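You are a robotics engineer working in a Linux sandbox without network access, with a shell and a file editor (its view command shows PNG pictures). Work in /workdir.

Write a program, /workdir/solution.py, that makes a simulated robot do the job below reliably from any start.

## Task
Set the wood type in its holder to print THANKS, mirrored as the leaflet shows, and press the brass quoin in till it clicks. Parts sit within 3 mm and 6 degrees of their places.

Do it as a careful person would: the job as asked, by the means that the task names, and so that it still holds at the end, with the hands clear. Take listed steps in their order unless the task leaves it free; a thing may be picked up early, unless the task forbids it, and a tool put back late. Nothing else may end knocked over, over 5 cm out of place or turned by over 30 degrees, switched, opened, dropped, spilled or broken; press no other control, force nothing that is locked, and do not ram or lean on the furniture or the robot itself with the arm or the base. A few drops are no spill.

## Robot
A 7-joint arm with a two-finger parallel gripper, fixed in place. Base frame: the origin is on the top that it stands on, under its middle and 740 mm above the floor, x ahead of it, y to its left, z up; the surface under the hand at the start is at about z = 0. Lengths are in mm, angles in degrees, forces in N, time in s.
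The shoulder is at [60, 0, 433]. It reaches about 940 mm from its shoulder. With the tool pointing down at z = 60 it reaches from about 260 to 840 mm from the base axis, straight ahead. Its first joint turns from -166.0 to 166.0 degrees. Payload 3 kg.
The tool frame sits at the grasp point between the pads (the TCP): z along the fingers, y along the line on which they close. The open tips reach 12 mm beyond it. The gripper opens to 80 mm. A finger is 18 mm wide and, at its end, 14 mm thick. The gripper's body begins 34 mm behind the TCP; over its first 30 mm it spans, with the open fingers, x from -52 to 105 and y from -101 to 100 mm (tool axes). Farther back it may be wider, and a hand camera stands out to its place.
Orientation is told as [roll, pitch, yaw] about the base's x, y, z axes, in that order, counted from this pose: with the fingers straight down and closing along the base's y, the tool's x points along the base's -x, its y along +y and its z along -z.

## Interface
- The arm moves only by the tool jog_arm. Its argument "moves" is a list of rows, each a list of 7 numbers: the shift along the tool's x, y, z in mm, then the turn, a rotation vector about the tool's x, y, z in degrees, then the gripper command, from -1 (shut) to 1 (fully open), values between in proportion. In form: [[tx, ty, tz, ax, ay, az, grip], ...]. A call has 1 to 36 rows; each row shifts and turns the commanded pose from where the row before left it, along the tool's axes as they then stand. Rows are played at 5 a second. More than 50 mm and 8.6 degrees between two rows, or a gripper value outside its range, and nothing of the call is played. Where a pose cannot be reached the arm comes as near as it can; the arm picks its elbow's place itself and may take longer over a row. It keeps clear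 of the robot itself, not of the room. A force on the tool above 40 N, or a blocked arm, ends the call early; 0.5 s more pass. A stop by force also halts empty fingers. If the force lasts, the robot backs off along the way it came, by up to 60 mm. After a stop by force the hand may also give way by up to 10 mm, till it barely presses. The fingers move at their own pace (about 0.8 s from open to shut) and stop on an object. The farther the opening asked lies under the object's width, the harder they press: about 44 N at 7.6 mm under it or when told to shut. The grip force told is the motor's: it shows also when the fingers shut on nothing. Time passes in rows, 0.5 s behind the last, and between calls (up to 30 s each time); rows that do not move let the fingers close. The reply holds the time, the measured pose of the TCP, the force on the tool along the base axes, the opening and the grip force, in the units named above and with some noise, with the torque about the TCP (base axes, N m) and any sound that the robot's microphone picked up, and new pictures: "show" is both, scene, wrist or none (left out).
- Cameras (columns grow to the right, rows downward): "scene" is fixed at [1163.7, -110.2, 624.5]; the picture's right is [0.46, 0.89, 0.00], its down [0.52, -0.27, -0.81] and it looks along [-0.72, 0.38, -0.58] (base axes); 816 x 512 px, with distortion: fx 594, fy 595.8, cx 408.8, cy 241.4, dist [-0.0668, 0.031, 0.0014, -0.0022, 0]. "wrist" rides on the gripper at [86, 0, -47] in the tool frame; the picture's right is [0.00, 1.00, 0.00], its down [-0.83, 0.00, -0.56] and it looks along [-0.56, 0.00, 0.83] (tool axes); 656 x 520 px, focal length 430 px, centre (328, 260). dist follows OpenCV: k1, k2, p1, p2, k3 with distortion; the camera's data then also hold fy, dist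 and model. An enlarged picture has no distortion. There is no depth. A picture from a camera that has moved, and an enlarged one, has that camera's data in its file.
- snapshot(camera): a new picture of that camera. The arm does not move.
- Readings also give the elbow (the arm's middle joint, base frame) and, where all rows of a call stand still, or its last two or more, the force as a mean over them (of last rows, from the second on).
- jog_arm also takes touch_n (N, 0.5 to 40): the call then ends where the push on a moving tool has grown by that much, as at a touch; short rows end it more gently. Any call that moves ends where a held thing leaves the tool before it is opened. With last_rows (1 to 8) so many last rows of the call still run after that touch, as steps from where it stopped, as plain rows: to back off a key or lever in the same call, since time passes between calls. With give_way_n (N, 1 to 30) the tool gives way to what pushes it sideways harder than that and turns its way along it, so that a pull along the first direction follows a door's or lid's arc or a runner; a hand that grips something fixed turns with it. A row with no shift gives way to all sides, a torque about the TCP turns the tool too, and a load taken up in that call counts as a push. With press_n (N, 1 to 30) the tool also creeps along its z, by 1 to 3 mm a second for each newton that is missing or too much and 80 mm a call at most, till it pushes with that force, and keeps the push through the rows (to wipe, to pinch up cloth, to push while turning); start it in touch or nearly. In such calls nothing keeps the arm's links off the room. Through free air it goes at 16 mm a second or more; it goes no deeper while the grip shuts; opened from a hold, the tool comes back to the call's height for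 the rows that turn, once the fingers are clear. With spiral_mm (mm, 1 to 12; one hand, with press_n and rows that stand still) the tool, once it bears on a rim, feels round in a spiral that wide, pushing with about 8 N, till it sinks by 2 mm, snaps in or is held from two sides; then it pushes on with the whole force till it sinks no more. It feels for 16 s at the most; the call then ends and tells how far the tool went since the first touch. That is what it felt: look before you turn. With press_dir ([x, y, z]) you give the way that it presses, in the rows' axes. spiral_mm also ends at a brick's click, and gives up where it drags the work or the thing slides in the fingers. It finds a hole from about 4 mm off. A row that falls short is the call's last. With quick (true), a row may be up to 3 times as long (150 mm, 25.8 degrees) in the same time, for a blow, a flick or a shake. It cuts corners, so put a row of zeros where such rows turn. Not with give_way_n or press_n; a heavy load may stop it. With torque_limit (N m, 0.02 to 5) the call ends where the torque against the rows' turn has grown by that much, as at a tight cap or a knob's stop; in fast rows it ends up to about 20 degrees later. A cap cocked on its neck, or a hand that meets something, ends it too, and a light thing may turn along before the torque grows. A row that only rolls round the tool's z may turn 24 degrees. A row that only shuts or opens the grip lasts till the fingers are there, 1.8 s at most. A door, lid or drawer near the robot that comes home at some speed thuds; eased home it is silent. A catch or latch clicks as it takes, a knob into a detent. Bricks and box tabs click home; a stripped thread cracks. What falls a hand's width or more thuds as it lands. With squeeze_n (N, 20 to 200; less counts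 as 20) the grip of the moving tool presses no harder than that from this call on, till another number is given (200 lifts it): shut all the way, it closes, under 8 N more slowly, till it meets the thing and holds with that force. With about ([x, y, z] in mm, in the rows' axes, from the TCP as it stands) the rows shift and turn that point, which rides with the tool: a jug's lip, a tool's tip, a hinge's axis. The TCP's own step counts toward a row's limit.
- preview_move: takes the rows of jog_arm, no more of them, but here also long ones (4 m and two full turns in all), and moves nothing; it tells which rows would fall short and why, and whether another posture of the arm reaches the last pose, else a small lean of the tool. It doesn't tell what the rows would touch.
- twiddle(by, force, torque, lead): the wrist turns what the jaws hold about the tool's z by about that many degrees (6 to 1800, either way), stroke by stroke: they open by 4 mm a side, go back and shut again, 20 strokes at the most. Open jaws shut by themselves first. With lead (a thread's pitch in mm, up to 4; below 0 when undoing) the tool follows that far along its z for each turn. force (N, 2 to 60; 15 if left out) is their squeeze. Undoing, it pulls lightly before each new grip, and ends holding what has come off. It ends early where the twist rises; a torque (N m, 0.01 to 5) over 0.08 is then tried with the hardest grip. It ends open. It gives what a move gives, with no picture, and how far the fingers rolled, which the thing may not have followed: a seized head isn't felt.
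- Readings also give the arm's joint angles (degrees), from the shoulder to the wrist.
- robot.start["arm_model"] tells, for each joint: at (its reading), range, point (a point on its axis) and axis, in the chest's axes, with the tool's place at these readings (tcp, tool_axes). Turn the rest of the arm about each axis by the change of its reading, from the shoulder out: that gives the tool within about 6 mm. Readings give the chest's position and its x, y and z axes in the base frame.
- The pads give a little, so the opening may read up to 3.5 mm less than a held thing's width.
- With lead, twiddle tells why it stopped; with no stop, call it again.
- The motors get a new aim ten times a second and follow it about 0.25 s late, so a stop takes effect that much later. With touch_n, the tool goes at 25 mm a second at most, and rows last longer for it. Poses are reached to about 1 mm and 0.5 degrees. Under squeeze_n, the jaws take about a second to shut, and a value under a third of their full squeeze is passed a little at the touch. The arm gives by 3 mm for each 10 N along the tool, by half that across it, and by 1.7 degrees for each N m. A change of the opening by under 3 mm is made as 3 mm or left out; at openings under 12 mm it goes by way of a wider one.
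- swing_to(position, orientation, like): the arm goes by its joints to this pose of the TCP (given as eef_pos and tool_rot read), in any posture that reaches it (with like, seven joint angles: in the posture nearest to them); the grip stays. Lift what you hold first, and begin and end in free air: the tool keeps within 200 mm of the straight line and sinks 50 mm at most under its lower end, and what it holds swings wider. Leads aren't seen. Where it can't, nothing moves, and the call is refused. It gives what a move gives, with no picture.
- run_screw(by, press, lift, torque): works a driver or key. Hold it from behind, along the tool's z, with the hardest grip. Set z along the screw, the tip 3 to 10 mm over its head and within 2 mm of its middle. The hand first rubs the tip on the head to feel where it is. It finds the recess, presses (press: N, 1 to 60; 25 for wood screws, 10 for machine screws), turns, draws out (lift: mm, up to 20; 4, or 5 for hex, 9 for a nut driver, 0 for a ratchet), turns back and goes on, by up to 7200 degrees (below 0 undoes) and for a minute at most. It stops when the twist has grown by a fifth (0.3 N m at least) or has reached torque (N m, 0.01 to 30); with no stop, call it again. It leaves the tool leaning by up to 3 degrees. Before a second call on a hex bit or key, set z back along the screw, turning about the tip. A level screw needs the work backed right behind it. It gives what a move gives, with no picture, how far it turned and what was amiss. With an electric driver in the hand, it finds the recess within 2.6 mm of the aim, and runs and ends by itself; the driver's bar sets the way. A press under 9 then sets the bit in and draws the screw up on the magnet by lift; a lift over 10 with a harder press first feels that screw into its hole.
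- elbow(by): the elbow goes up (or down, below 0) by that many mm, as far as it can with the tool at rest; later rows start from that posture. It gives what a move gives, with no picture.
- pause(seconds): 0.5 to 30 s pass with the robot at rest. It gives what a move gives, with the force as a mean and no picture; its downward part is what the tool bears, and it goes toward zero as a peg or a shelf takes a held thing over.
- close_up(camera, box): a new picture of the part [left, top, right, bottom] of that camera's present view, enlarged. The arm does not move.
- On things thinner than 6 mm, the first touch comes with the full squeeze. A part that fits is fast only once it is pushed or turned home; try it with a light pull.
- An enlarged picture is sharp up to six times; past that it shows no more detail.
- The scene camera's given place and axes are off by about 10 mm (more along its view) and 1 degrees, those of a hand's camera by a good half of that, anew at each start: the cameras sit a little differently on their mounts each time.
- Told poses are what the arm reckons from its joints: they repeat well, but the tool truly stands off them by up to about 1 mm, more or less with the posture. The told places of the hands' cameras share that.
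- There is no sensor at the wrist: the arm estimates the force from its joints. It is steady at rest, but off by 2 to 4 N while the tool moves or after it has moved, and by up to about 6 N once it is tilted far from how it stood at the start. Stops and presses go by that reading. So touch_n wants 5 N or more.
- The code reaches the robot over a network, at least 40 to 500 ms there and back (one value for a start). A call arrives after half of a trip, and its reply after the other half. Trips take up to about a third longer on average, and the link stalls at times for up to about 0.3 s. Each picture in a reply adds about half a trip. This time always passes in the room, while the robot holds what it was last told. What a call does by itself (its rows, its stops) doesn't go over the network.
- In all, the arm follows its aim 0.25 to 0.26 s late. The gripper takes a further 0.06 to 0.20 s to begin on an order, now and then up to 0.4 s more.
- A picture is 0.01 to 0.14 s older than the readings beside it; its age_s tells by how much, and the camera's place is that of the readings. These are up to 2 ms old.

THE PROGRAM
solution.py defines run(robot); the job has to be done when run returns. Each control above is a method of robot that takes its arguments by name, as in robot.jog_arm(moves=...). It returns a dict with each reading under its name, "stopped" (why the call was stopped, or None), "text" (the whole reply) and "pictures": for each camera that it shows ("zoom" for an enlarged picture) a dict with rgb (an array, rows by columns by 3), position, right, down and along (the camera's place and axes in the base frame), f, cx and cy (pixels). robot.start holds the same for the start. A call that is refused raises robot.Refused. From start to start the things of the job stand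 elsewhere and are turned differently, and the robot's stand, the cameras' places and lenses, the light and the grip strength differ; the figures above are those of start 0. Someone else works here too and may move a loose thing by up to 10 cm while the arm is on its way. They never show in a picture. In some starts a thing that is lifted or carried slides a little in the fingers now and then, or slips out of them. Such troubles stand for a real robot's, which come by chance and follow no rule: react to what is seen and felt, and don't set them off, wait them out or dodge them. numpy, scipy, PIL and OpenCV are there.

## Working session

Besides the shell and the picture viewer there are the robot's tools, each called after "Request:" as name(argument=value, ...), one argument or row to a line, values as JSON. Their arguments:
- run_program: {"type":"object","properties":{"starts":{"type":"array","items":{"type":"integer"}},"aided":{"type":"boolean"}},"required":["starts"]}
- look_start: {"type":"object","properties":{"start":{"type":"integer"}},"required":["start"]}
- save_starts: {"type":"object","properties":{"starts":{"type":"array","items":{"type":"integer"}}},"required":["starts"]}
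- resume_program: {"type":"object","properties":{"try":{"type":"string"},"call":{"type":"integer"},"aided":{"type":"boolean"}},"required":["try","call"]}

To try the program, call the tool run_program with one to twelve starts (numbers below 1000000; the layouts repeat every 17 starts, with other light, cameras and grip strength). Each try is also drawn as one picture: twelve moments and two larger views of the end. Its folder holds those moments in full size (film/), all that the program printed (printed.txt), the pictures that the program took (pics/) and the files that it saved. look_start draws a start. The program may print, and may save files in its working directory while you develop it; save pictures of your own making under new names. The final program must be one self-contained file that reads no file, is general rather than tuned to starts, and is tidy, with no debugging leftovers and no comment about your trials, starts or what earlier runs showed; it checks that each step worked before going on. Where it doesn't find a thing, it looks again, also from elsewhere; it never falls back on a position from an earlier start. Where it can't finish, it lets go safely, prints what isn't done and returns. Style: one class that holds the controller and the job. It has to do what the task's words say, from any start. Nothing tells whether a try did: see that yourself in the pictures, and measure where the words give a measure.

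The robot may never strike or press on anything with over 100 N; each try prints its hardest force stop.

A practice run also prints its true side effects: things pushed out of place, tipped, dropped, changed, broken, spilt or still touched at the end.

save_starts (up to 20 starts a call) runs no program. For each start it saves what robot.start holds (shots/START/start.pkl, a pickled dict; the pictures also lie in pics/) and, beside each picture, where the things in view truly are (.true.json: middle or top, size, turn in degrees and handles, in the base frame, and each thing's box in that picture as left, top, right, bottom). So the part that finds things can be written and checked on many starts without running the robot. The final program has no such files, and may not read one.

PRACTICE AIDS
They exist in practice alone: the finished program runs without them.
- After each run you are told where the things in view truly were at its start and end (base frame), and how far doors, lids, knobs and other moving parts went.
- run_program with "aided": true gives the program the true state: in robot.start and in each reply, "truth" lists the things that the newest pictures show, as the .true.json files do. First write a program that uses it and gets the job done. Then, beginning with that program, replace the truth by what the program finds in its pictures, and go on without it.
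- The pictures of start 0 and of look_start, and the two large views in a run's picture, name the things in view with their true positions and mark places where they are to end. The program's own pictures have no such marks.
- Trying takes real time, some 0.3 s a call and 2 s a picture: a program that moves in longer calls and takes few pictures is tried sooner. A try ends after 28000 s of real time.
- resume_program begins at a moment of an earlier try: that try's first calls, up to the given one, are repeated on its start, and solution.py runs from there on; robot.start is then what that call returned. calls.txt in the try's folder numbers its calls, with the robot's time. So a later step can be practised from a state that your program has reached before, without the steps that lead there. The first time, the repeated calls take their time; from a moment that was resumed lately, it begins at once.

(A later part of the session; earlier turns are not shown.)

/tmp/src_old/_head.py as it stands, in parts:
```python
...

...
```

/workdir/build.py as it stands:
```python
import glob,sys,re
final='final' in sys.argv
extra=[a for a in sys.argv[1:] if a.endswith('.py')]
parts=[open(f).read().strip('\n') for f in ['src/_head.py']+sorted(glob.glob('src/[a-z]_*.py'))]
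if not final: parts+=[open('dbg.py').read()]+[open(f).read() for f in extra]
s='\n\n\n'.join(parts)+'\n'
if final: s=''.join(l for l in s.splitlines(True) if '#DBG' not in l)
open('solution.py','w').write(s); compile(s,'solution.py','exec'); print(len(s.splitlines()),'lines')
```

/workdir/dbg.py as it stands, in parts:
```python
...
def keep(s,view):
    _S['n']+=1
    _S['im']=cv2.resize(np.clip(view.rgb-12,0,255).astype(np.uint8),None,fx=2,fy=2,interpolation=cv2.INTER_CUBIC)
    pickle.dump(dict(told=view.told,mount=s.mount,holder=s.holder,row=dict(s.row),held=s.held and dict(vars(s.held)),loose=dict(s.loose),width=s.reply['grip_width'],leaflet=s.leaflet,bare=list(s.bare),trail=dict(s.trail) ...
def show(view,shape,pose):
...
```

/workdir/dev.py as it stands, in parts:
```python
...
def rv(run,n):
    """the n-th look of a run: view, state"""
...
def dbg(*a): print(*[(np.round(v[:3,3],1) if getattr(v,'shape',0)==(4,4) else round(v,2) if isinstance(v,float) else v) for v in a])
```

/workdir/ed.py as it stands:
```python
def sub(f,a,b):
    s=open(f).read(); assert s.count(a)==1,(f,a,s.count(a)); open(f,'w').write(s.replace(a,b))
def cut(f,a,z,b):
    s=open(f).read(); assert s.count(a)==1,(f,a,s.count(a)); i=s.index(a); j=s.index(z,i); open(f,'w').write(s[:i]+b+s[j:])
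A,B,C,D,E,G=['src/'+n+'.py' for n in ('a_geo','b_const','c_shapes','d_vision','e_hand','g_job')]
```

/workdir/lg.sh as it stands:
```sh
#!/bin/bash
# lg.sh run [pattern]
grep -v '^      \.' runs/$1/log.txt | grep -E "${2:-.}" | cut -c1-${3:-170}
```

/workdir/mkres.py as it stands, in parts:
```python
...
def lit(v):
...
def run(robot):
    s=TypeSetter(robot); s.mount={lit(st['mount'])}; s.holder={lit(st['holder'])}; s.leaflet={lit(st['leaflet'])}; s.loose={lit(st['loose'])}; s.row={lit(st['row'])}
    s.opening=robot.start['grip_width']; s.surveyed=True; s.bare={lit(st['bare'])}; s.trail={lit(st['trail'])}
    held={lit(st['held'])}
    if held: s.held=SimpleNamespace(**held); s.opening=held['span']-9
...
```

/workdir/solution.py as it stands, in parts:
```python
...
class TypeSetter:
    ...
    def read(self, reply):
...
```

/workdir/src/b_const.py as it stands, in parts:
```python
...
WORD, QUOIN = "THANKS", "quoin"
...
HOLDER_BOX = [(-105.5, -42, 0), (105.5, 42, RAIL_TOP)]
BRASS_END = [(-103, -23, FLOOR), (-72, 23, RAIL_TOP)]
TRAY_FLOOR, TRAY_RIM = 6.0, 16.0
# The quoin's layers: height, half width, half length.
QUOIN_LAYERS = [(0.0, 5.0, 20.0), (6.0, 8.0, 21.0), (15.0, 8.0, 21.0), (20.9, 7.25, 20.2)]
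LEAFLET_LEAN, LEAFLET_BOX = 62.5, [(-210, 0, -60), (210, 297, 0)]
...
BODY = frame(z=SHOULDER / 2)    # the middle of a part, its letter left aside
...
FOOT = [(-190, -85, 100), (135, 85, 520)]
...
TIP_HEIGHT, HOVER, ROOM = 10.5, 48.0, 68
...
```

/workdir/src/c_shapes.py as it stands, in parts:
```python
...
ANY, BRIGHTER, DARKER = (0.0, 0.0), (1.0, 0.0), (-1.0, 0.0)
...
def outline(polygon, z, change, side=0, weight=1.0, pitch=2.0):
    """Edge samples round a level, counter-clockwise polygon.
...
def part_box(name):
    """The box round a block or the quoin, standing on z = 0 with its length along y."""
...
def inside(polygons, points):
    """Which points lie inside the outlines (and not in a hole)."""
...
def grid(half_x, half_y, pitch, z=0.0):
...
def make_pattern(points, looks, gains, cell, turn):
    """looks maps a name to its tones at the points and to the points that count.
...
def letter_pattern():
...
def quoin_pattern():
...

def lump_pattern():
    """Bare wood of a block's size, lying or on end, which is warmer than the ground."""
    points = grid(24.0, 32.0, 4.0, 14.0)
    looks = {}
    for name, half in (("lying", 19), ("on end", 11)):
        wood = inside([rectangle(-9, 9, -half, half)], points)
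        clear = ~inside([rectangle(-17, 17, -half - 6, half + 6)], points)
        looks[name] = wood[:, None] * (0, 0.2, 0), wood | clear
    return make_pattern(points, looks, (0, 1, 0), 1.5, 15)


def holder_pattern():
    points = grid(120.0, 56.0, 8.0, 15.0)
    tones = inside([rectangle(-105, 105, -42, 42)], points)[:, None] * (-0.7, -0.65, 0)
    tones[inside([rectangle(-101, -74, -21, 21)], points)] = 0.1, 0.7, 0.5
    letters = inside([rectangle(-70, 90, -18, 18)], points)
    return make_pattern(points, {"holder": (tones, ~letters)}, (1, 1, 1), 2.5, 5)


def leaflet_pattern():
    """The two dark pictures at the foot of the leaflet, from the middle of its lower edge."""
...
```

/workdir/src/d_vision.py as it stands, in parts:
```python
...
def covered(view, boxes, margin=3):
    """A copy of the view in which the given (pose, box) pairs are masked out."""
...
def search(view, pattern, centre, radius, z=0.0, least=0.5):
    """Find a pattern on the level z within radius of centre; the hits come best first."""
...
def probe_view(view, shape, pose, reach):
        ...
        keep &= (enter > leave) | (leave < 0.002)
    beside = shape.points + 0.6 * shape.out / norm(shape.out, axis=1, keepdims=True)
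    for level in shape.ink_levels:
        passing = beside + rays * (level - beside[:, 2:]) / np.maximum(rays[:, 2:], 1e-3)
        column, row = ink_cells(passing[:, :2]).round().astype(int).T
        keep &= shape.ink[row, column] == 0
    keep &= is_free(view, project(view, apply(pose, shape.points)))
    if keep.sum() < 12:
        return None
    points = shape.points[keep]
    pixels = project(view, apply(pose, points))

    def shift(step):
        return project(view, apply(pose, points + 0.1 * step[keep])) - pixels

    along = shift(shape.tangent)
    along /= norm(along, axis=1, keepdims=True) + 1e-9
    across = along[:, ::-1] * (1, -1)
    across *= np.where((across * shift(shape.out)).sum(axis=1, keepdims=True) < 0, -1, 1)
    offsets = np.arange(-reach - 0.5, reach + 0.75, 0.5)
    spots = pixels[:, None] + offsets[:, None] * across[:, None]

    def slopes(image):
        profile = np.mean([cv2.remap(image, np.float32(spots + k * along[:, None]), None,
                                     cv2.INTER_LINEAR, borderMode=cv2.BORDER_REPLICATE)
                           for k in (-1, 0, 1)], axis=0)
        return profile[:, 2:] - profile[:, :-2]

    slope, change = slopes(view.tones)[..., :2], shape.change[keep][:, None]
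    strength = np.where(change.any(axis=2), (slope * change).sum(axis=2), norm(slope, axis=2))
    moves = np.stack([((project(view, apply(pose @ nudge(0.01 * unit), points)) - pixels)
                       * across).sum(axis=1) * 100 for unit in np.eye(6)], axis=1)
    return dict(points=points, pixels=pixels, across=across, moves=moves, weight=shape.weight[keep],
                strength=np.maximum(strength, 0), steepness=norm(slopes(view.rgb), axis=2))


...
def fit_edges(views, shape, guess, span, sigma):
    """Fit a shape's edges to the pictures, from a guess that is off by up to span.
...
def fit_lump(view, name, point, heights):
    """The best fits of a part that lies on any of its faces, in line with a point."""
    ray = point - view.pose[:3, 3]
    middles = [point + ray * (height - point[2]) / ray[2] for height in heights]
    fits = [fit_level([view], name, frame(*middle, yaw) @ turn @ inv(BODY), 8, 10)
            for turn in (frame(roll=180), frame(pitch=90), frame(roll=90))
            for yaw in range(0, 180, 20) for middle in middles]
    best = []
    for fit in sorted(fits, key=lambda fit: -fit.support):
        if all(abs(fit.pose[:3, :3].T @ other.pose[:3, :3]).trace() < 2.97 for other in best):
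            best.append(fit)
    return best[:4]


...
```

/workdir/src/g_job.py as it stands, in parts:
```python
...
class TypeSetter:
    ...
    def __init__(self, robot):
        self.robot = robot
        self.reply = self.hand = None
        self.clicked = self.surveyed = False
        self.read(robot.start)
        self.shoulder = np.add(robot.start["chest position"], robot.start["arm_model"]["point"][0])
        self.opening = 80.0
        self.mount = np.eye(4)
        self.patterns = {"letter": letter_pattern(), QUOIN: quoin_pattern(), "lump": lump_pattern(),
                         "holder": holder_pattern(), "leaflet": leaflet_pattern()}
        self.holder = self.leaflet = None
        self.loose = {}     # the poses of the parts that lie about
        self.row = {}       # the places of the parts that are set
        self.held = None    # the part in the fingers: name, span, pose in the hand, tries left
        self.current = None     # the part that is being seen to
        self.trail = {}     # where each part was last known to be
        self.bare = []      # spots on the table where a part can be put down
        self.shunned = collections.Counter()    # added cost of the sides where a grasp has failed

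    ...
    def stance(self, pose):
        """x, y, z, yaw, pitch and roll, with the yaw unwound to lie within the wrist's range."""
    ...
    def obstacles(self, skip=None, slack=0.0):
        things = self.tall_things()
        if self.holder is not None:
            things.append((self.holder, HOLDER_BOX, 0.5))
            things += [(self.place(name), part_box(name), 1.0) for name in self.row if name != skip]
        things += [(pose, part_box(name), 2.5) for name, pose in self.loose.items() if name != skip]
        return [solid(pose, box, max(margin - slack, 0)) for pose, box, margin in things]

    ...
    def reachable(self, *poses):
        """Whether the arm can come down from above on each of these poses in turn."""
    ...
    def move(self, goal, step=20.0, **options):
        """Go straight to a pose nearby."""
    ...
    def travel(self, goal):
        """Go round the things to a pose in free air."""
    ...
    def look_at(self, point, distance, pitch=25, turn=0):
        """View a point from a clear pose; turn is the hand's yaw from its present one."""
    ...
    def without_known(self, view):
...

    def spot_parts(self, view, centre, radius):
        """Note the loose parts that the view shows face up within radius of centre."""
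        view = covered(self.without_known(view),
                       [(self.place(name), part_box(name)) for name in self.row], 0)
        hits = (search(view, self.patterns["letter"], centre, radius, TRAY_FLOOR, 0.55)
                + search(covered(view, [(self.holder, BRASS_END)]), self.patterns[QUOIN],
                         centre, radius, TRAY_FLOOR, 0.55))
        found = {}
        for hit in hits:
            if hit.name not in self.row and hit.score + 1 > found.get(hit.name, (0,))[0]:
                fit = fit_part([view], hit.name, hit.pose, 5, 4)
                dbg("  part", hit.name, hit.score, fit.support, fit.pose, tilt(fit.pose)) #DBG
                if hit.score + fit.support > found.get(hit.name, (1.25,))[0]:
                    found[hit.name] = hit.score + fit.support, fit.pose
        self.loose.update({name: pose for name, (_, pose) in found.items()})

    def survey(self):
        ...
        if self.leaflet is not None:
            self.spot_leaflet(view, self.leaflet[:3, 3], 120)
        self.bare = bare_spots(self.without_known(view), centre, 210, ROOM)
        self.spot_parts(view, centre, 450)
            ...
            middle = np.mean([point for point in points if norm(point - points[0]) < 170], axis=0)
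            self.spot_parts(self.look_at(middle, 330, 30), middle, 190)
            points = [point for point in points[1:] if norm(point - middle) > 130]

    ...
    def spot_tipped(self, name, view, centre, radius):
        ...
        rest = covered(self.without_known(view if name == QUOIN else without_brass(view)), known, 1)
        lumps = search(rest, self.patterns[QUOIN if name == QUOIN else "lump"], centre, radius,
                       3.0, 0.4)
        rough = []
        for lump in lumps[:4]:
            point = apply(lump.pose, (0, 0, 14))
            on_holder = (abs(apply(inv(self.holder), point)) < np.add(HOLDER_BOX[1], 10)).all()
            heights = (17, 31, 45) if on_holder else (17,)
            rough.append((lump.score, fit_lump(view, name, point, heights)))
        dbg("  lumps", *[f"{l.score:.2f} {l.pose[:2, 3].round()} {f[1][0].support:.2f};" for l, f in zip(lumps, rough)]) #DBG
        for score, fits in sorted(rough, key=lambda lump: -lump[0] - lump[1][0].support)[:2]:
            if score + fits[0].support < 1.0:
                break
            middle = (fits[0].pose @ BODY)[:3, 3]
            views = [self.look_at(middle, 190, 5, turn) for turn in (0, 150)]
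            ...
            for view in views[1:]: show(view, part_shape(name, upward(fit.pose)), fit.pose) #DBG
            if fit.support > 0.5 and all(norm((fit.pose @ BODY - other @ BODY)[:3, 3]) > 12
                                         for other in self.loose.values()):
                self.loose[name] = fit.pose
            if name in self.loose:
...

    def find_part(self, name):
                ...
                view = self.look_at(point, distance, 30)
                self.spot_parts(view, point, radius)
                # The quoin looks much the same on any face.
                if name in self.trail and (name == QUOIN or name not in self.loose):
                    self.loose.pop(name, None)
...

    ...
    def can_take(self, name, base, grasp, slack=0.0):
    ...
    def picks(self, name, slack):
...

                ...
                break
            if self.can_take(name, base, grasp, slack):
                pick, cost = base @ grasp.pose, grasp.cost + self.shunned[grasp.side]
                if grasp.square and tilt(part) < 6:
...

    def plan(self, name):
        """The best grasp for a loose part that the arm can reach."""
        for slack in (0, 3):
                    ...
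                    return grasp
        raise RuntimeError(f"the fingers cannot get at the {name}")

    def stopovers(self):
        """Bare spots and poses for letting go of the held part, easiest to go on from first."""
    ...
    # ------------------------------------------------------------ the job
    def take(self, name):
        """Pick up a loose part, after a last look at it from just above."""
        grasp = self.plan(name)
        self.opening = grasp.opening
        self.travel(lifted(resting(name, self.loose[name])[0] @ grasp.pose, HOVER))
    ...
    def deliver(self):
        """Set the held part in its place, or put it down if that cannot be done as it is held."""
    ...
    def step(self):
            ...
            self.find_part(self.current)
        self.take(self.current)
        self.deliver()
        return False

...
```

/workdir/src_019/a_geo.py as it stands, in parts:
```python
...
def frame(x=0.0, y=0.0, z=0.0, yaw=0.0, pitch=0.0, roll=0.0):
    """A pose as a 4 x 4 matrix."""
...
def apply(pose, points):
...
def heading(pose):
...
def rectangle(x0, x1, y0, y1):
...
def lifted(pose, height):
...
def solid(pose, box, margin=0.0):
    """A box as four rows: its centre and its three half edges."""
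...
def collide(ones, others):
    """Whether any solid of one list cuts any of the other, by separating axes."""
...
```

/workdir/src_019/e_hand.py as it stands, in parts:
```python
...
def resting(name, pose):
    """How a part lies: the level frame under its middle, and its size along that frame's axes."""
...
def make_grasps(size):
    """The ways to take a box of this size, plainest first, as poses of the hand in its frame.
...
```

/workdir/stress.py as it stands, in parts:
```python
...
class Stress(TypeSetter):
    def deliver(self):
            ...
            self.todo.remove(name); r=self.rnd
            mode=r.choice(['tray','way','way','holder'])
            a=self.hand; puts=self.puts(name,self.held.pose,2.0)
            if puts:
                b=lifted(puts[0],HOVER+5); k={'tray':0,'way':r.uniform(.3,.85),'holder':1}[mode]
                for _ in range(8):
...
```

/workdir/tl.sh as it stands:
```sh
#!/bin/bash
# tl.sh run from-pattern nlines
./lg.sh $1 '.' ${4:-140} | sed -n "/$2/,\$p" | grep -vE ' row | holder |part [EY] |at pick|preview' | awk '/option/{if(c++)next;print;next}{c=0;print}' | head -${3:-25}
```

View /tmp/a.png

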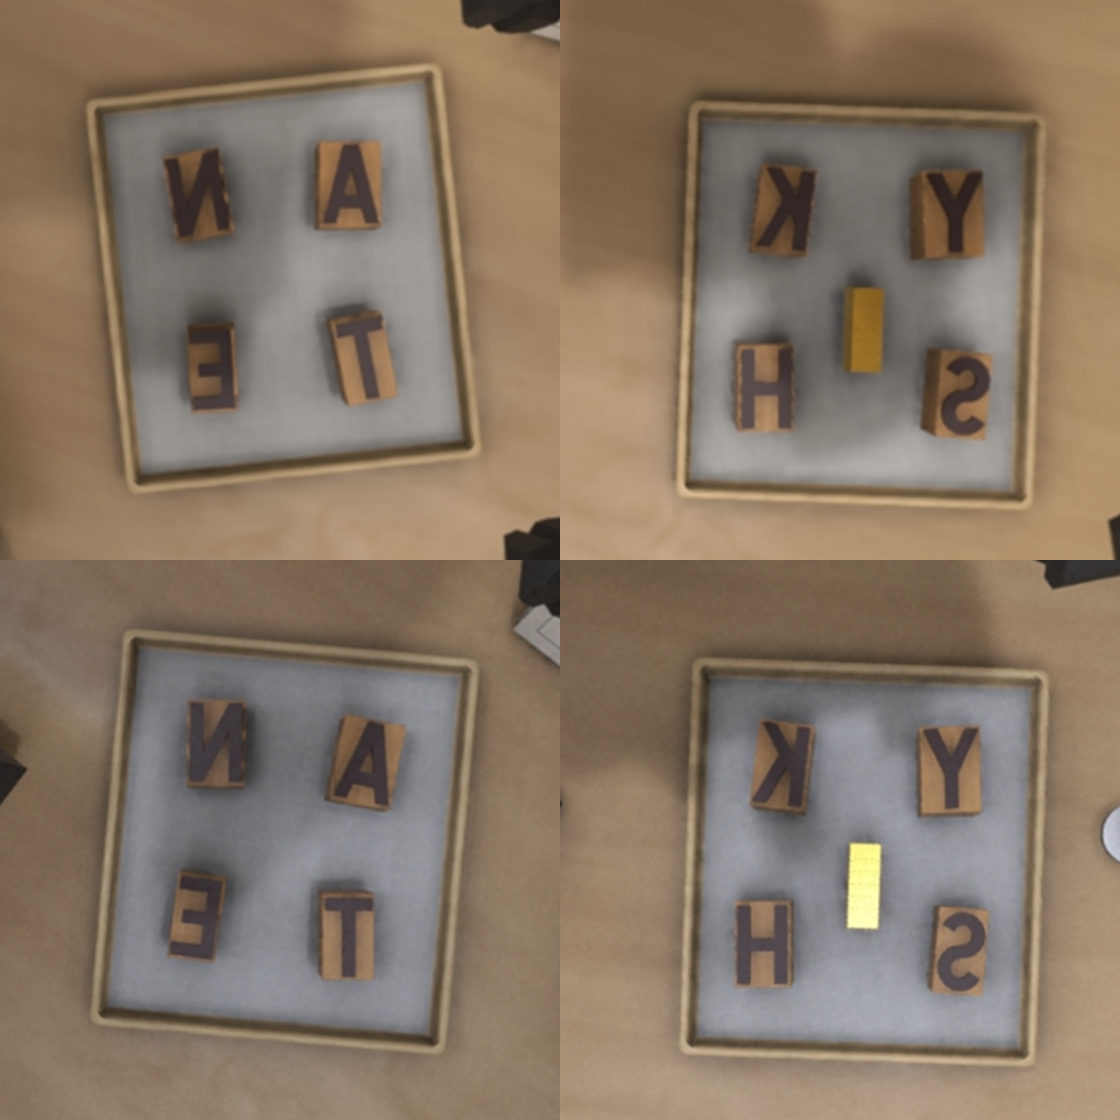

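```bash
cd /workdir; python3 - <<'E'
from ed import *
sub(B,"TRAY_FLOOR, TRAY_RIM = 6.0, 16.0\n","""TRAY_FLOOR, TRAY_RIM = 6.0, 15.5
RIM_BOXES = [[(-90, -100, 0), (-82, 100, TRAY_RIM)], [(82, -100, 0), (90, 100, TRAY_RIM)],
             [(-90, -100, 0), (90, -92, TRAY_RIM)], [(-90, 92, 0), (90, 100, TRAY_RIM)]]
""")
cut(C,"def lump_pattern():","def holder_pattern():",'''def lump_pattern(tone):
    """Something of a part's size, lying or on end, whose tone stands out from the ground."""
    points = grid(24.0, 32.0, 4.0, 14.0)
    looks = {}
    for name, half in (("lying", 19), ("on end", 11)):
        lump = inside([rectangle(-9, 9, -half, half)], points)
        clear = ~inside([rectangle(-17, 17, -half - 6, half + 6)], points)
        looks[name] = lump[:, None] * tone, lump | clear
    return make_pattern(points, looks, np.sign(tone), 1.5, 15)


def tray_pattern():
    """The edge of the grey lining, all round."""
    points = np.array([sample[:3] for grow in (-8, -2, 2, 8) for sample in outline(
        rectangle(-82 - grow, 82 + grow, -92 - grow, 92 + grow), 0.0, ANY, pitch=14)])
    lining = inside([rectangle(-82, 82, -92, 92)], points)
    return make_pattern(points, {"tray": (lining[:, None] * (0, -0.4, 0), np.ones(len(points)))},
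                        (0, 1, 0), 1.5, 4)


''')
sub(D,"for turn in (frame(roll=180), frame(pitch=90), frame(roll=90))","for turn in (frame(), frame(roll=180), frame(pitch=90), frame(roll=90))")
sub(G,'''        self.patterns = {"letter": letter_pattern(), QUOIN: quoin_pattern(), "lump": lump_pattern(),
                         "holder": holder_pattern(), "leaflet": leaflet_pattern()}
        self.holder = self.leaflet = None
''','''        self.patterns = {"letter": letter_pattern(), QUOIN: quoin_pattern(), "tray": tray_pattern(),
                         "holder": holder_pattern(), "leaflet": leaflet_pattern(),
                         "wood": lump_pattern((0, 0.2, 0)), "brass": lump_pattern((0, 0, 0.4))}
        self.holder = self.leaflet = None
        self.trays = []
''')
sub(G,"        return [solid(pose, box, max(margin - slack, 0))","        things += [(tray, box, 0.0) for tray in self.trays for box in RIM_BOXES]\n        return [solid(pose, box, max(margin - slack, 0))")
sub(G,'''    def spot_parts(self''','''    def spot_trays(self, view, centre, radius):
        for hit in search(self.without_known(view), self.patterns["tray"], centre, radius,
                          TRAY_FLOOR, 0.65):
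            dbg("  tray", hit.score, hit.pose) #DBG
            self.trays = [tray for tray in self.trays if norm((tray - hit.pose)[:2, 3]) > 150]
            self.trays.append(lifted(hit.pose, -TRAY_FLOOR))

    def spot_parts(self''')
sub(G,"""            self.spot_parts(self.look_at(middle, 330, 30), middle, 190)
""","""            view = self.look_at(middle, 330, 30)
            self.spot_parts(view, middle, 190)
            self.spot_trays(view, middle, 80)
""")
sub(G,"""                self.spot_parts(view, point, radius)
                # The quoin""","""                self.spot_parts(view, point, radius)
                self.spot_trays(view, point, 100)
                # The quoin""")
sub(G,'''self.patterns[QUOIN if name == QUOIN else "lump"]''','''self.patterns["brass" if name == QUOIN else "wood"]''')
cut(G,"        rough = []\n","            middle = (fits[0]",'''        rough = []
        for lump in lumps[:4]:
            point = apply(lump.pose, (0, 0, 14))
            on_holder = (abs(apply(inv(self.holder), point)) < np.add(HOLDER_BOX[1], 10)).all()
            fits = fit_lump(view, name, point, (17, 31, 45) if on_holder else (17,))
            dbg("  lump", lump.score, lump.name, point, fits[0].support) #DBG
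            if lump.score + fits[0].support > 1.0:
                rough.append((lump.score + fits[0].support - 0.5 * on_holder, fits))
        for _, fits in sorted(rough, key=lambda lump: -lump[0])[:2]:
''')
sub(G,"""            if fit.support > 0.5 and all(norm((fit.pose @ BODY - other @ BODY)[:3, 3]) > 12
                                         for other in self.loose.values()):
""","""            if fit.support > (0.68 if name == QUOIN else 0.5) and all(
                    norm(((fit.pose - other) @ BODY)[:3, 3]) > 12 for other in self.loose.values()):
""")
sub(G,"            if self.can_take(name, base, grasp, slack):\n                pick, cost","            if self.shunned[grasp.side] < 60 and self.can_take(name, base, grasp, slack):\n                pick, cost")
sub(G,'''        """The best grasp for a loose part that the arm can reach."""''','''        """The best grasp for a loose part that the arm can reach, or None."""''')
sub(G,'''        raise RuntimeError(f"the fingers cannot get at the {name}")

    def stopovers''','''        return None

    def drags(self, name, part):
        """First and last poses of the shut hand for drawing a part into the open, best first."""
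        base, size = resting(name, part)
        obstacles, options = self.obstacles(slack=3), []
        for way, angle in itertools.product((30, 50), range(0, 360, 30)):
            shift = frame(*apply(frame(yaw=angle), (way, 0, 0)))
            track = [solid(pose @ part, part_box(name), -2)
                     for pose in np.linspace(np.eye(4), shift, 6)[1:]]
            if not collide(track, obstacles):
                room = sum(self.can_take(name, shift @ base, grasp)
                           for grasp in make_grasps(size)[:80])
                options += [(room, shift)] * (room > 0)
        tops = [base @ frame(0, 0, size[2] + 12, yaw, pitch)
                for pitch in (0, 20, -15) for yaw in range(0, 360, 30)]
        for _, shift in sorted(options, key=lambda option: -option[0])[:4]:
            for top in tops:
                if self.fits([top, lifted(top, HOVER), shift @ top], 0.0):
                    yield top, shift @ top

    def stopovers''')
sub(G,'''    def take(self, name):
        """Pick up a loose part, after a last look at it from just above."""
        grasp = self.plan(name)
''','''    def drag(self, name):
        """Draw a part that the fingers cannot get round into the open, by pressing on its top."""
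        part = self.loose.pop(name)
        self.trail[name] = part[:3, 3] * (1, 1, 0)
        self.shunned.clear()
        self.opening = 0.0
        for top, end in itertools.islice(self.drags(name, part), 40):
            if self.reachable(top, end):
                dbg("drag", name, self.stance(top), self.stance(end)) #DBG
                self.travel(lifted(top, HOVER))
                self.move(lifted(top, 15))
                if self.move(lifted(top, -8), 3, touch_n=6):
                    self.move(end @ inv(top) @ self.hand, 4, press_n=9)
                return self.move(lifted(self.hand, HOVER))
        raise RuntimeError(f"the fingers cannot get at the {name}")

    def take(self, name, grasp):
        """Pick up a loose part, after a last look at it from just above."""
''')
sub(G,"""        self.take(self.current)
        self.deliver()
""","""        grasp = self.plan(self.current)
        if grasp:
            self.take(self.current, grasp)
            self.deliver()
        else:
            self.drag(self.current)
""")
sub('dbg.py',"trail=dict(s.trail))","trail=dict(s.trail),trays=list(s.trays),current=s.current)")
sub('mkres.py',"    held={lit(st['held'])}","    s.trays={lit(st.get('trays',[]))}; s.current={lit(st.get('current'))}\n    held={lit(st['held'])}")
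E
cat > tt.py <<'E'
from dev import *
import time
P=tray_pattern(); print(len(P.points))
for s in (207,208,209,212,214,216,217,218):
  for n in (7,8):
    v,st=rv(f'021_start{s}',n); ax=v.pose[:3,3]+v.pose[:3,2]*330; t=time.process_time()
    print(s,n,[(round(float(h.score),2),h.pose[:2,3].round(1),round(heading(h.pose)%180,1)) for h in search(covered(v,[(np.eye(4),FOOT),(st.leaflet@frame(roll=LEAFLET_LEAN),LEAFLET_BOX)]),P,ax,80,6,0.5)],round(time.process_time()-t,1))
P=lump_pattern((0,0,.4))
for run,n,c in (('021_start212',60,(652,158)),('021_start212',68,(652,158)),('021_start214',60,(682,266)),('021_start207',53,(506,377)),('019_start106',50,(754,280)),('019_start103',62,(600,-244))):
    v,st=rv(run,n); print(run,n,[(h.name,round(float(h.score),2),h.pose[:2,3].round()) for h in search(v,P,c,170,3,0.4)])
E
python3 tt.py | sed 's/np.float64//g;s/array//g'
```

```text
198
207 7 [(0.98, ([699.5, 295.3]), (23.0))] 0.5
207 8 [(0.84, ([195.5, 229.2]), (170.0))] 0.4
208 7 [(0.97, ([735.8, 281. ]), (7.0))] 0.5
208 8 [(0.97, ([203.9, 303.1]), (21.0))] 0.4
209 7 [(0.97, ([384.4,  74.2]), (55.0))] 0.4
209 8 [(0.97, ([747.7, 378.1]), (52.0))] 0.5
212 7 [(0.96, ([699.6, 311.1]), (178.0))] 0.5
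212 8 [(0.97, ([184.7, 322.8]), (173.0))] 0.5
214 7 [(0.97, ([255.7, 259.3]), (33.0))] 0.4
214 8 [(0.96, ([792.6, 259.3]), (5.0))] 0.4
216 7 [(0.97, ([272.3,   3.5]), (131.0))] 0.4
216 8 [(0.97, ([ 614. , -346.6]), (131.0))] 0.4
217 7 [(0.96, ([293.1, -50.7]), (127.0))] 0.4
217 8 [(0.96, ([ 728.6, -371.9]), (121.0))] 0.4
218 7 [(0.96, ([335.9,  44.9]), (54.0))] 0.4
218 8 [(0.96, ([707.6, 439.9]), (72.0))] 0.4
021_start212 60 [('on end', 0.84, ([652., 160.]))]
021_start212 68 [('on end', 0.64, ([654., 168.]))]
021_start214 60 [('lying', 0.99, ([601., 244.])), ('lying', 0.91, ([682., 264.]))]
021_start207 53 [('lying', 0.99, ([506., 378.])), ('lying', 0.98, ([438., 398.])), ('lying', 0.92, ([448., 484.]))]
019_start106 50 [('on end', 0.8, ([752., 292.]))]
019_start103 62 [('on end', 0.98, ([ 600., -241.])), ('lying', 0.74, ([528., -86.])), ('on end', 0.69, ([675., -86.]))]
```

```bash
cd /workdir; python3 - <<'E'
from ed import *
sub(G,"self.spot_trays(view, point, 100)","self.spot_trays(view, point, 150)")
E
./lg.sh 021_start207 'STRESS drop quoin|SETBACK the quoin is not in the f'; grep -E " 54[6-9]\.[0-9]" runs/021_start207/calls.txt;  grep -E " 50[4-7]\.[0-9]" runs/021_start212/calls.txt;  grep -E " 57[1-4]\.[0-9]" runs/021_start214/calls.txt
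python3 mkres.py 021_start207 52 "s.trays=[frame(699.5,295.3,0,23),frame(195.5,229.2,0,170)]; s.row.pop(QUOIN,0); s.run()" && python3 build.py res.py; grep -E " 56[0-3]\.[0-9]" runs/021_start207/calls.txt
```

```text
546s p49 STRESS drop quoin holder [444.6 385.9 88.6 114.0 23.5 -7.3]
548s p49 SETBACK the quoin is not in the fingers any more
340 547.8 s jog_arm
341 548.0 s preview_move
342 549.4 s jog_arm
339 504.3 s jog_arm
340 506.1 s jog_arm
341 506.3 s preview_move
346 571.0 s jog_arm
347 573.0 s jog_arm
348 573.3 s preview_move
1488 lines
351 560.7 s jog_arm
352 562.1 s jog_arm
353 562.3 s preview_move
```

Request:
resume_program(
  try="021_start207",
  call=352,
)

```text
start 207: the program crashed; ended at 590 s after 16 calls; force stops 0; side effects: none; picture: runs/022_start207/film.png
truly, at the start (base frame, mm): iron type holder middle [455.0, 310.0, 11.0], turned -79.0 degrees; letter t block middle [220.0, 182.0, 18.0], turned -5.0 degrees; letter h block middle [671.0, 240.0, 18.0], turned 25.0 degrees; letter a block middle [237.0, 265.0, 18.0], turned -16.0 degrees; letter n block middle [165.0, 281.0, 18.0], turned -6.0 degrees; letter k block middle [642.0, 322.0, 18.0], turned 18.0 degrees; letter s block middle [759.0, 277.0, 18.0], turned 20.0 degrees; brass quoin middle [703.0, 286.0, 17.0], turned 23.0 degrees; wood type leaflet middle [418.0, 545.0, 133.0], turned 0.0 degrees; wood type tray middle [194.0, 230.0, 8.0], turned -10.0 degrees; letter e block middle [148.0, 197.0, 18.0], turned -13.0 degrees; quoin tray middle [699.0, 297.0, 8.0], turned 23.0 degrees; letter y block middle [717.0, 355.0, 18.0], turned 26.0 degrees
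truly, at the end (base frame, mm): iron type holder middle [455.0, 310.0, 11.0], turned -79.0 degrees; letter t block middle [469.0, 235.0, 24.0], turned -79.0 degrees; letter h block middle [464.0, 260.0, 24.0], turned 101.0 degrees; letter a block middle [459.0, 288.0, 24.0], turned -79.0 degrees; letter n block middle [453.0, 317.0, 24.0], turned -79.0 degrees; letter k block middle [448.0, 343.0, 24.0], turned -79.0 degrees; letter s block middle [443.0, 368.0, 24.0], turned 101.0 degrees; brass quoin middle [506.0, 379.0, 8.0], turned 5.0 degrees; wood type leaflet middle [418.0, 545.0, 133.0], turned 0.0 degrees; letter y block middle [717.0, 355.0, 18.0], turned 26.0 degrees; quoin tray middle [699.0, 297.0, 8.0], turned 23.0 degrees; wood type tray middle [194.0, 230.0, 8.0], turned -10.0 degrees; letter e block middle [148.0, 197.0, 18.0], turned -13.0 degrees
Traceback (most recent call last):
  File "solution.py", line 1487, in run
    s.trays=[frame(699.5,295.3,0,23),frame(195.5,229.2,0,170)]; s.row.pop(QUOIN,0); s.run()
                                                                                    ~~~~~^^
  File "solution.py", line 1436, in run
    if self.step():
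       ~~~~~~~~~^^
  File "solution.py", line 1410, in step
    self.drag(self.current)
    ~~~~~~~~~^^^^^^^^^^^^^^
  File "solution.py", line 1239, in drag
    for top, end in itertools.islice(self.drags(name, part), 40):
                    ~~~~~~~~~~~~~~~~^^^^^^^^^^^^^^^^^^^^^^^^^^^^
  File "solution.py", line 1204, in drags
    options += [(room, shift)] * (room > 0)
               ~~~~~~~~~~~~~~~~^~~~~~~~~~~~
TypeError: can't multiply sequence by non-int of type 'numpy.bool'
```

```bash
cd /workdir; ./tl.sh 022_start207 '.' 40; python3 mkres.py 021_start214 49 "s.trays=[frame(255.7,259.3,0,33),frame(792.6,259.3,0,5)]; s.run()" && python3 build.py res.py
```

```text
570s p2   part quoin 0.89 0.71 <507.4 377.0 4.2 y8.2> 0.00
570s p2   lump 0.99 lying [505.7 378.0 17.0] 0.80
570s p2   lump 0.94 lying [439.7 393.0 17.0] 0.59
589s p4   part quoin 0.99 0.67 <509.2 373.6 1.6 y7.2> 15.05
589s p4     option 105.36 0.95 <506.4 377.4 8.5 y-124.8> [-1.0 -0.0 -0.0] 0.74
1488 lines
```

Request:
resume_program(
  try="021_start214",
  call=347,
)

```text
start 214: the program ran to its end; ended at 667 s after 54 calls; force stops 0; side effects: none; picture: runs/023_start214/film.png
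truly, at the start (base frame, mm): iron type holder middle [522.0, 288.0, 11.0], turned 150.0 degrees; letter t block middle [306.0, 240.0, 18.0], turned 37.0 degrees; letter h block middle [748.0, 213.0, 18.0], turned 7.0 degrees; letter a block middle [263.0, 313.0, 18.0], turned 26.0 degrees; letter n block middle [199.0, 276.0, 18.0], turned 36.0 degrees; letter k block middle [747.0, 300.0, 18.0], turned 0.0 degrees; letter s block middle [844.0, 220.0, 18.0], turned 2.0 degrees; brass quoin middle [793.0, 246.0, 17.0], turned 5.0 degrees; letter e block middle [242.0, 203.0, 18.0], turned 29.0 degrees; wood type leaflet middle [493.0, 513.0, 133.0], turned 0.0 degrees; wood type tray middle [255.0, 258.0, 8.0], turned 32.0 degrees; quoin tray middle [792.0, 258.0, 8.0], turned 5.0 degrees
truly, at the end (base frame, mm): iron type holder middle [522.0, 288.0, 11.0], turned 150.0 degrees; letter t block middle [456.0, 327.0, 24.0], turned 150.0 degrees; letter h block middle [478.0, 314.0, 24.0], turned -30.0 degrees; letter a block middle [503.0, 299.0, 24.0], turned 150.0 degrees; letter n block middle [528.0, 285.0, 24.0], turned -30.0 degrees; letter k block middle [551.0, 271.0, 24.0], turned 150.0 degrees; letter s block middle [574.0, 258.0, 24.0], turned 150.0 degrees; brass quoin middle [592.0, 247.0, 23.0], turned -30.0 degrees; wood type leaflet middle [493.0, 513.0, 133.0], turned 0.0 degrees; wood type tray middle [255.0, 258.0, 8.0], turned 32.0 degrees; letter e block middle [242.0, 203.0, 18.0], turned 29.0 degrees; quoin tray middle [793.0, 259.0, 8.0], turned 5.0 degrees; letter y block middle [829.0, 308.0, 18.0], turned 8.0 degrees
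THANKS is set and the quoin has clicked.
```

```bash
cd /workdir; python3 - <<'E'
from ed import *
sub(G,"                options += [(room, shift)] * (room > 0)\n","                if room:\n                    options.append((room, shift))\n")
E
python3 mkres.py 021_start207 52 "s.trays=[frame(699.5,295.3,0,23),frame(195.5,229.2,0,170)]; s.row.pop(QUOIN,0); s.run()" && python3 build.py res.py
```

```text
1489 lines
```

Request:
resume_program(
  try="021_start207",
  call=352,
)

```text
start 207: the program ran to its end; ended at 759 s after 111 calls; force stops 0; side effects: none; picture: runs/024_start207/film.png
truly, at the start (base frame, mm): iron type holder middle [455.0, 310.0, 11.0], turned -79.0 degrees; letter t block middle [220.0, 182.0, 18.0], turned -5.0 degrees; letter h block middle [671.0, 240.0, 18.0], turned 25.0 degrees; letter a block middle [237.0, 265.0, 18.0], turned -16.0 degrees; letter n block middle [165.0, 281.0, 18.0], turned -6.0 degrees; letter k block middle [642.0, 322.0, 18.0], turned 18.0 degrees; letter s block middle [759.0, 277.0, 18.0], turned 20.0 degrees; brass quoin middle [703.0, 286.0, 17.0], turned 23.0 degrees; wood type leaflet middle [418.0, 545.0, 133.0], turned 0.0 degrees; wood type tray middle [194.0, 230.0, 8.0], turned -10.0 degrees; letter e block middle [148.0, 197.0, 18.0], turned -13.0 degrees; quoin tray middle [699.0, 297.0, 8.0], turned 23.0 degrees; letter y block middle [717.0, 355.0, 18.0], turned 26.0 degrees
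truly, at the end (base frame, mm): iron type holder middle [455.0, 310.0, 11.0], turned -79.0 degrees; letter t block middle [469.0, 235.0, 24.0], turned -79.0 degrees; letter h block middle [464.0, 260.0, 24.0], turned 101.0 degrees; letter a block middle [459.0, 288.0, 24.0], turned -79.0 degrees; letter n block middle [453.0, 317.0, 24.0], turned -79.0 degrees; letter k block middle [448.0, 343.0, 24.0], turned -79.0 degrees; letter s block middle [443.0, 368.0, 24.0], turned 101.0 degrees; brass quoin middle [440.0, 390.0, 23.0], turned 101.0 degrees; wood type leaflet middle [418.0, 545.0, 133.0], turned 0.0 degrees; quoin tray middle [699.0, 297.0, 8.0], turned 23.0 degrees; letter y block middle [717.0, 355.0, 18.0], turned 26.0 degrees; wood type tray middle [194.0, 230.0, 8.0], turned -10.0 degrees; letter e block middle [148.0, 197.0, 18.0], turned -13.0 degrees
THANKS is set and the quoin has clicked.
```

```bash
cd /workdir; ./tl.sh 024_start207 '.' 45; grep -A8 ' drag ' runs/024_start207/log.txt | cut -c1-130 | head -10
```

```text
570s p2   part quoin 0.87 0.73 <507.8 377.4 3.7 y8.1> 0.01
570s p2   lump 0.99 lying [505.7 379.5 17.0] 0.86
570s p2   lump 0.94 lying [439.7 393.0 17.0] 0.60
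589s p4   part quoin 0.98 0.66 <509.1 373.1 2.8 y6.8> 16.13
589s p4     option 105.11 0.95 <506.4 377.7 8.6 y48.6> [1.0 0.0 -0.0] 0.64
589s p4 drag quoin [506.9 377.8 28.6 68.0 0.0 0.0] [531.9 334.5 28.6 68.0 0.0 0.0]
621s p6   part quoin 0.76 0.73 <530.0 343.2 4.3 y9.8> 0.01
621s p6   lump 0.94 lying [528.0 346.3 17.0] 0.69
621s p6   lump 0.93 lying [439.5 392.8 17.0] 0.61
640s p8   part quoin 0.97 0.70 <525.4 340.0 6.5 y12.1> 8.90
640s p8     option 90.58 0.82 <528.0 343.2 8.0 y177.5> [-1.0 0.0 -0.0] 0.44
640s p8 plan quoin 0 36.80 1 [4.6 -0.0 19.9 -180.0 -15.0] pick [533.1 344.1 20.0 189.8] put [533.1 344.1 20.0 189.8]
654s p9   hover fit 0.81 94 [-0.1 -0.4 0.0 0.2 -0.3 -0.1] <518.2 341.1 8.2 y-168.4> 90.16
660s p9 set down quoin [421.3 134.4 31.1 180.0 55.0 0.0] 9.80
682s p11   part quoin 0.93 0.93 <427.3 132.7 0.9 y-0.4> 0.02
682s p11   lump 0.97 lying [427.2 134.4 17.0] 0.93
699s p13   part quoin 0.91 0.95 <427.1 132.9 0.5 y-0.3> 0.03
699s p13     option 117.38 0.96 <427.0 132.9 10.4 y-0.2> [0.0 -0.0 1.0] 0.17
699s p13 plan quoin 0 14.30 2 [-3.5 0.0 22.5 180.0 0.0] pick [423.5 133.0 22.9 179.8] put [440.1 391.6 34.8 100.8]
718s p14   hover fit 0.84 94 [-0.1 0.5 0.0 0.1 0.0 -0.1] <426.9 133.4 0.4 y-0.3> 0.10
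729s p15   held fit 0.88 0.86 65 [-0.0 0.1 -0.5 -0.0 -0.4 -0.0] [-0.0 0.1 -0.5 -0.0 -0.4 -0.0]
732s p15   off [-1.5 0.4 13.5 -0.1 0.0 -0.3]
734s p15   depth 0 [-0.8 -0.1 1.9 -0.1 0.0 -0.3]
751s p17   top [-0.1 -0.1 1.6 0.0 0.0 0.2]
754s p17   pressed 20 [-0.2 -0.5 0.6 0.1 0.0 0.2]
589s p4 drag quoin [506.9 377.8 28.6 68.0 0.0 0.0] [531.9 334.5 28.6 68.0 0.0 0.0]
      . 605.4 [507.0, 378.5, 75.2] [0.2, -0.2, 68.0] F[0.2, -0.9, 0.9] w0.0 g28.8 q[59, 46, -17, 113, 30, 25, -48]
      . 606.7 [507.1, 377.5, 43.9] [-0.2, 0.2, 68.1] F[-1.4, 0.2, 2.6] w0.0 g28.0 q[59, 50, -16, 111, 31, 24, -49]
      . 608.9 [507.3, 377.7, 28.4] [0.2, 0.1, 68.1] F[-0.1, -0.9, 4.2] w0.0 g28.2 q[57, 52, -15, 109, 32, 23, -50]
609s p4    ! stopped in row 8: touch  F [-0.1, -0.9, 4.2] w 0.00
      . 612.4 [531.6, 335.5, 28.5] [0.2, -0.1, 68.1] F[-2.0, 3.7, 7.9] w0.0 g28.2 q[52, 51, -14, 111, 31, 21, -54]
      . 613.8 [530.9, 334.3, 73.7] [0.2, 0.0, 68.1] F[-1.2, -0.6, 0.9] w0.0 g28.2 q[54, 45, -16, 115, 29, 24, -53]
      . 615.9 [472.3, 349.5, 154.1] [-0.3, 33.8, 67.8] F[0.6, -0.3, -0.8] w79.8 g0.1 q[72, 45, -31, 102, 8, 70, -30]
      . 617.1 [472.3, 349.3, 154.0] [-0.3, 33.8, 67.8] F[0.5, -0.2, -0.7] w79.8 g0.0 q[72, 45, -31, 102, 8, 70, -30]
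```

```bash
cd /workdir; python3 build.py final; awk 'length>100{print FNR": "$0}' solution.py; python3 -m pyflakes solution.py 2>&1 | head; python3 - <<'E'
import re,collections
s=open('/workdir/solution.py').read()
names=set(re.findall(r'def (\w+)',s))|set(re.findall(r'\b[A-Z][A-Z_]{2,}\b',s))|set(re.findall(r'self\.(\w+)',s))
print([n for n in names if len(re.findall(r'\b'+n+r'\b',s))<2])
E
grep -n "BRASS_END\|\.count\b\|fit.count" solution.py
```

```text
1421 lines
1120:                 fit = fit_edges([view], face, place @ frame(-2), (5, 0, 0, 0, 0, 0), (4, 1, 4, 2, 2, 2))
python3.13: No module named pyflakes
['MORPH_GRADIENT', 'INTER_NEAREST', '__init__', 'MORPH_ELLIPSE']
100:BRASS_END = [(-103, -23, FLOOR), (-72, 23, RAIL_TOP)]
655:    return max(fits, key=lambda fit: fit.count * (fit.support - 0.4))
970:                + search(covered(view, [(self.holder, BRASS_END)]), self.patterns[QUOIN],
```

```bash
cd /workdir; python3 - <<'E'
from ed import *
sub(G,"""                fit = fit_edges([view], face, place @ frame(-2), (5, 0, 0, 0, 0, 0), (4, 1, 4, 2, 2, 2))
""","""                fit = fit_edges([view], face, place @ frame(-2), (5, 0, 0, 0, 0, 0),
                                (4, 1, 4, 2, 2, 2))
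""")
sub('stress.py',"r.choice(['tray','way','way','holder'])","r.choice(['tray','early','early','way','holder'])")
sub('stress.py',"'holder':1}","'holder':r.uniform(.88,1),'early':min(1,r.uniform(30,130)/norm((a-b)[:3,3]))}")
E
python3 build.py stress.py; python3 -c "print([s%17 for s in (306,307,308,312,313,315,317,321,322,309)])"
```

```text
1503 lines
[0, 1, 2, 6, 7, 9, 11, 15, 16, 3]
```

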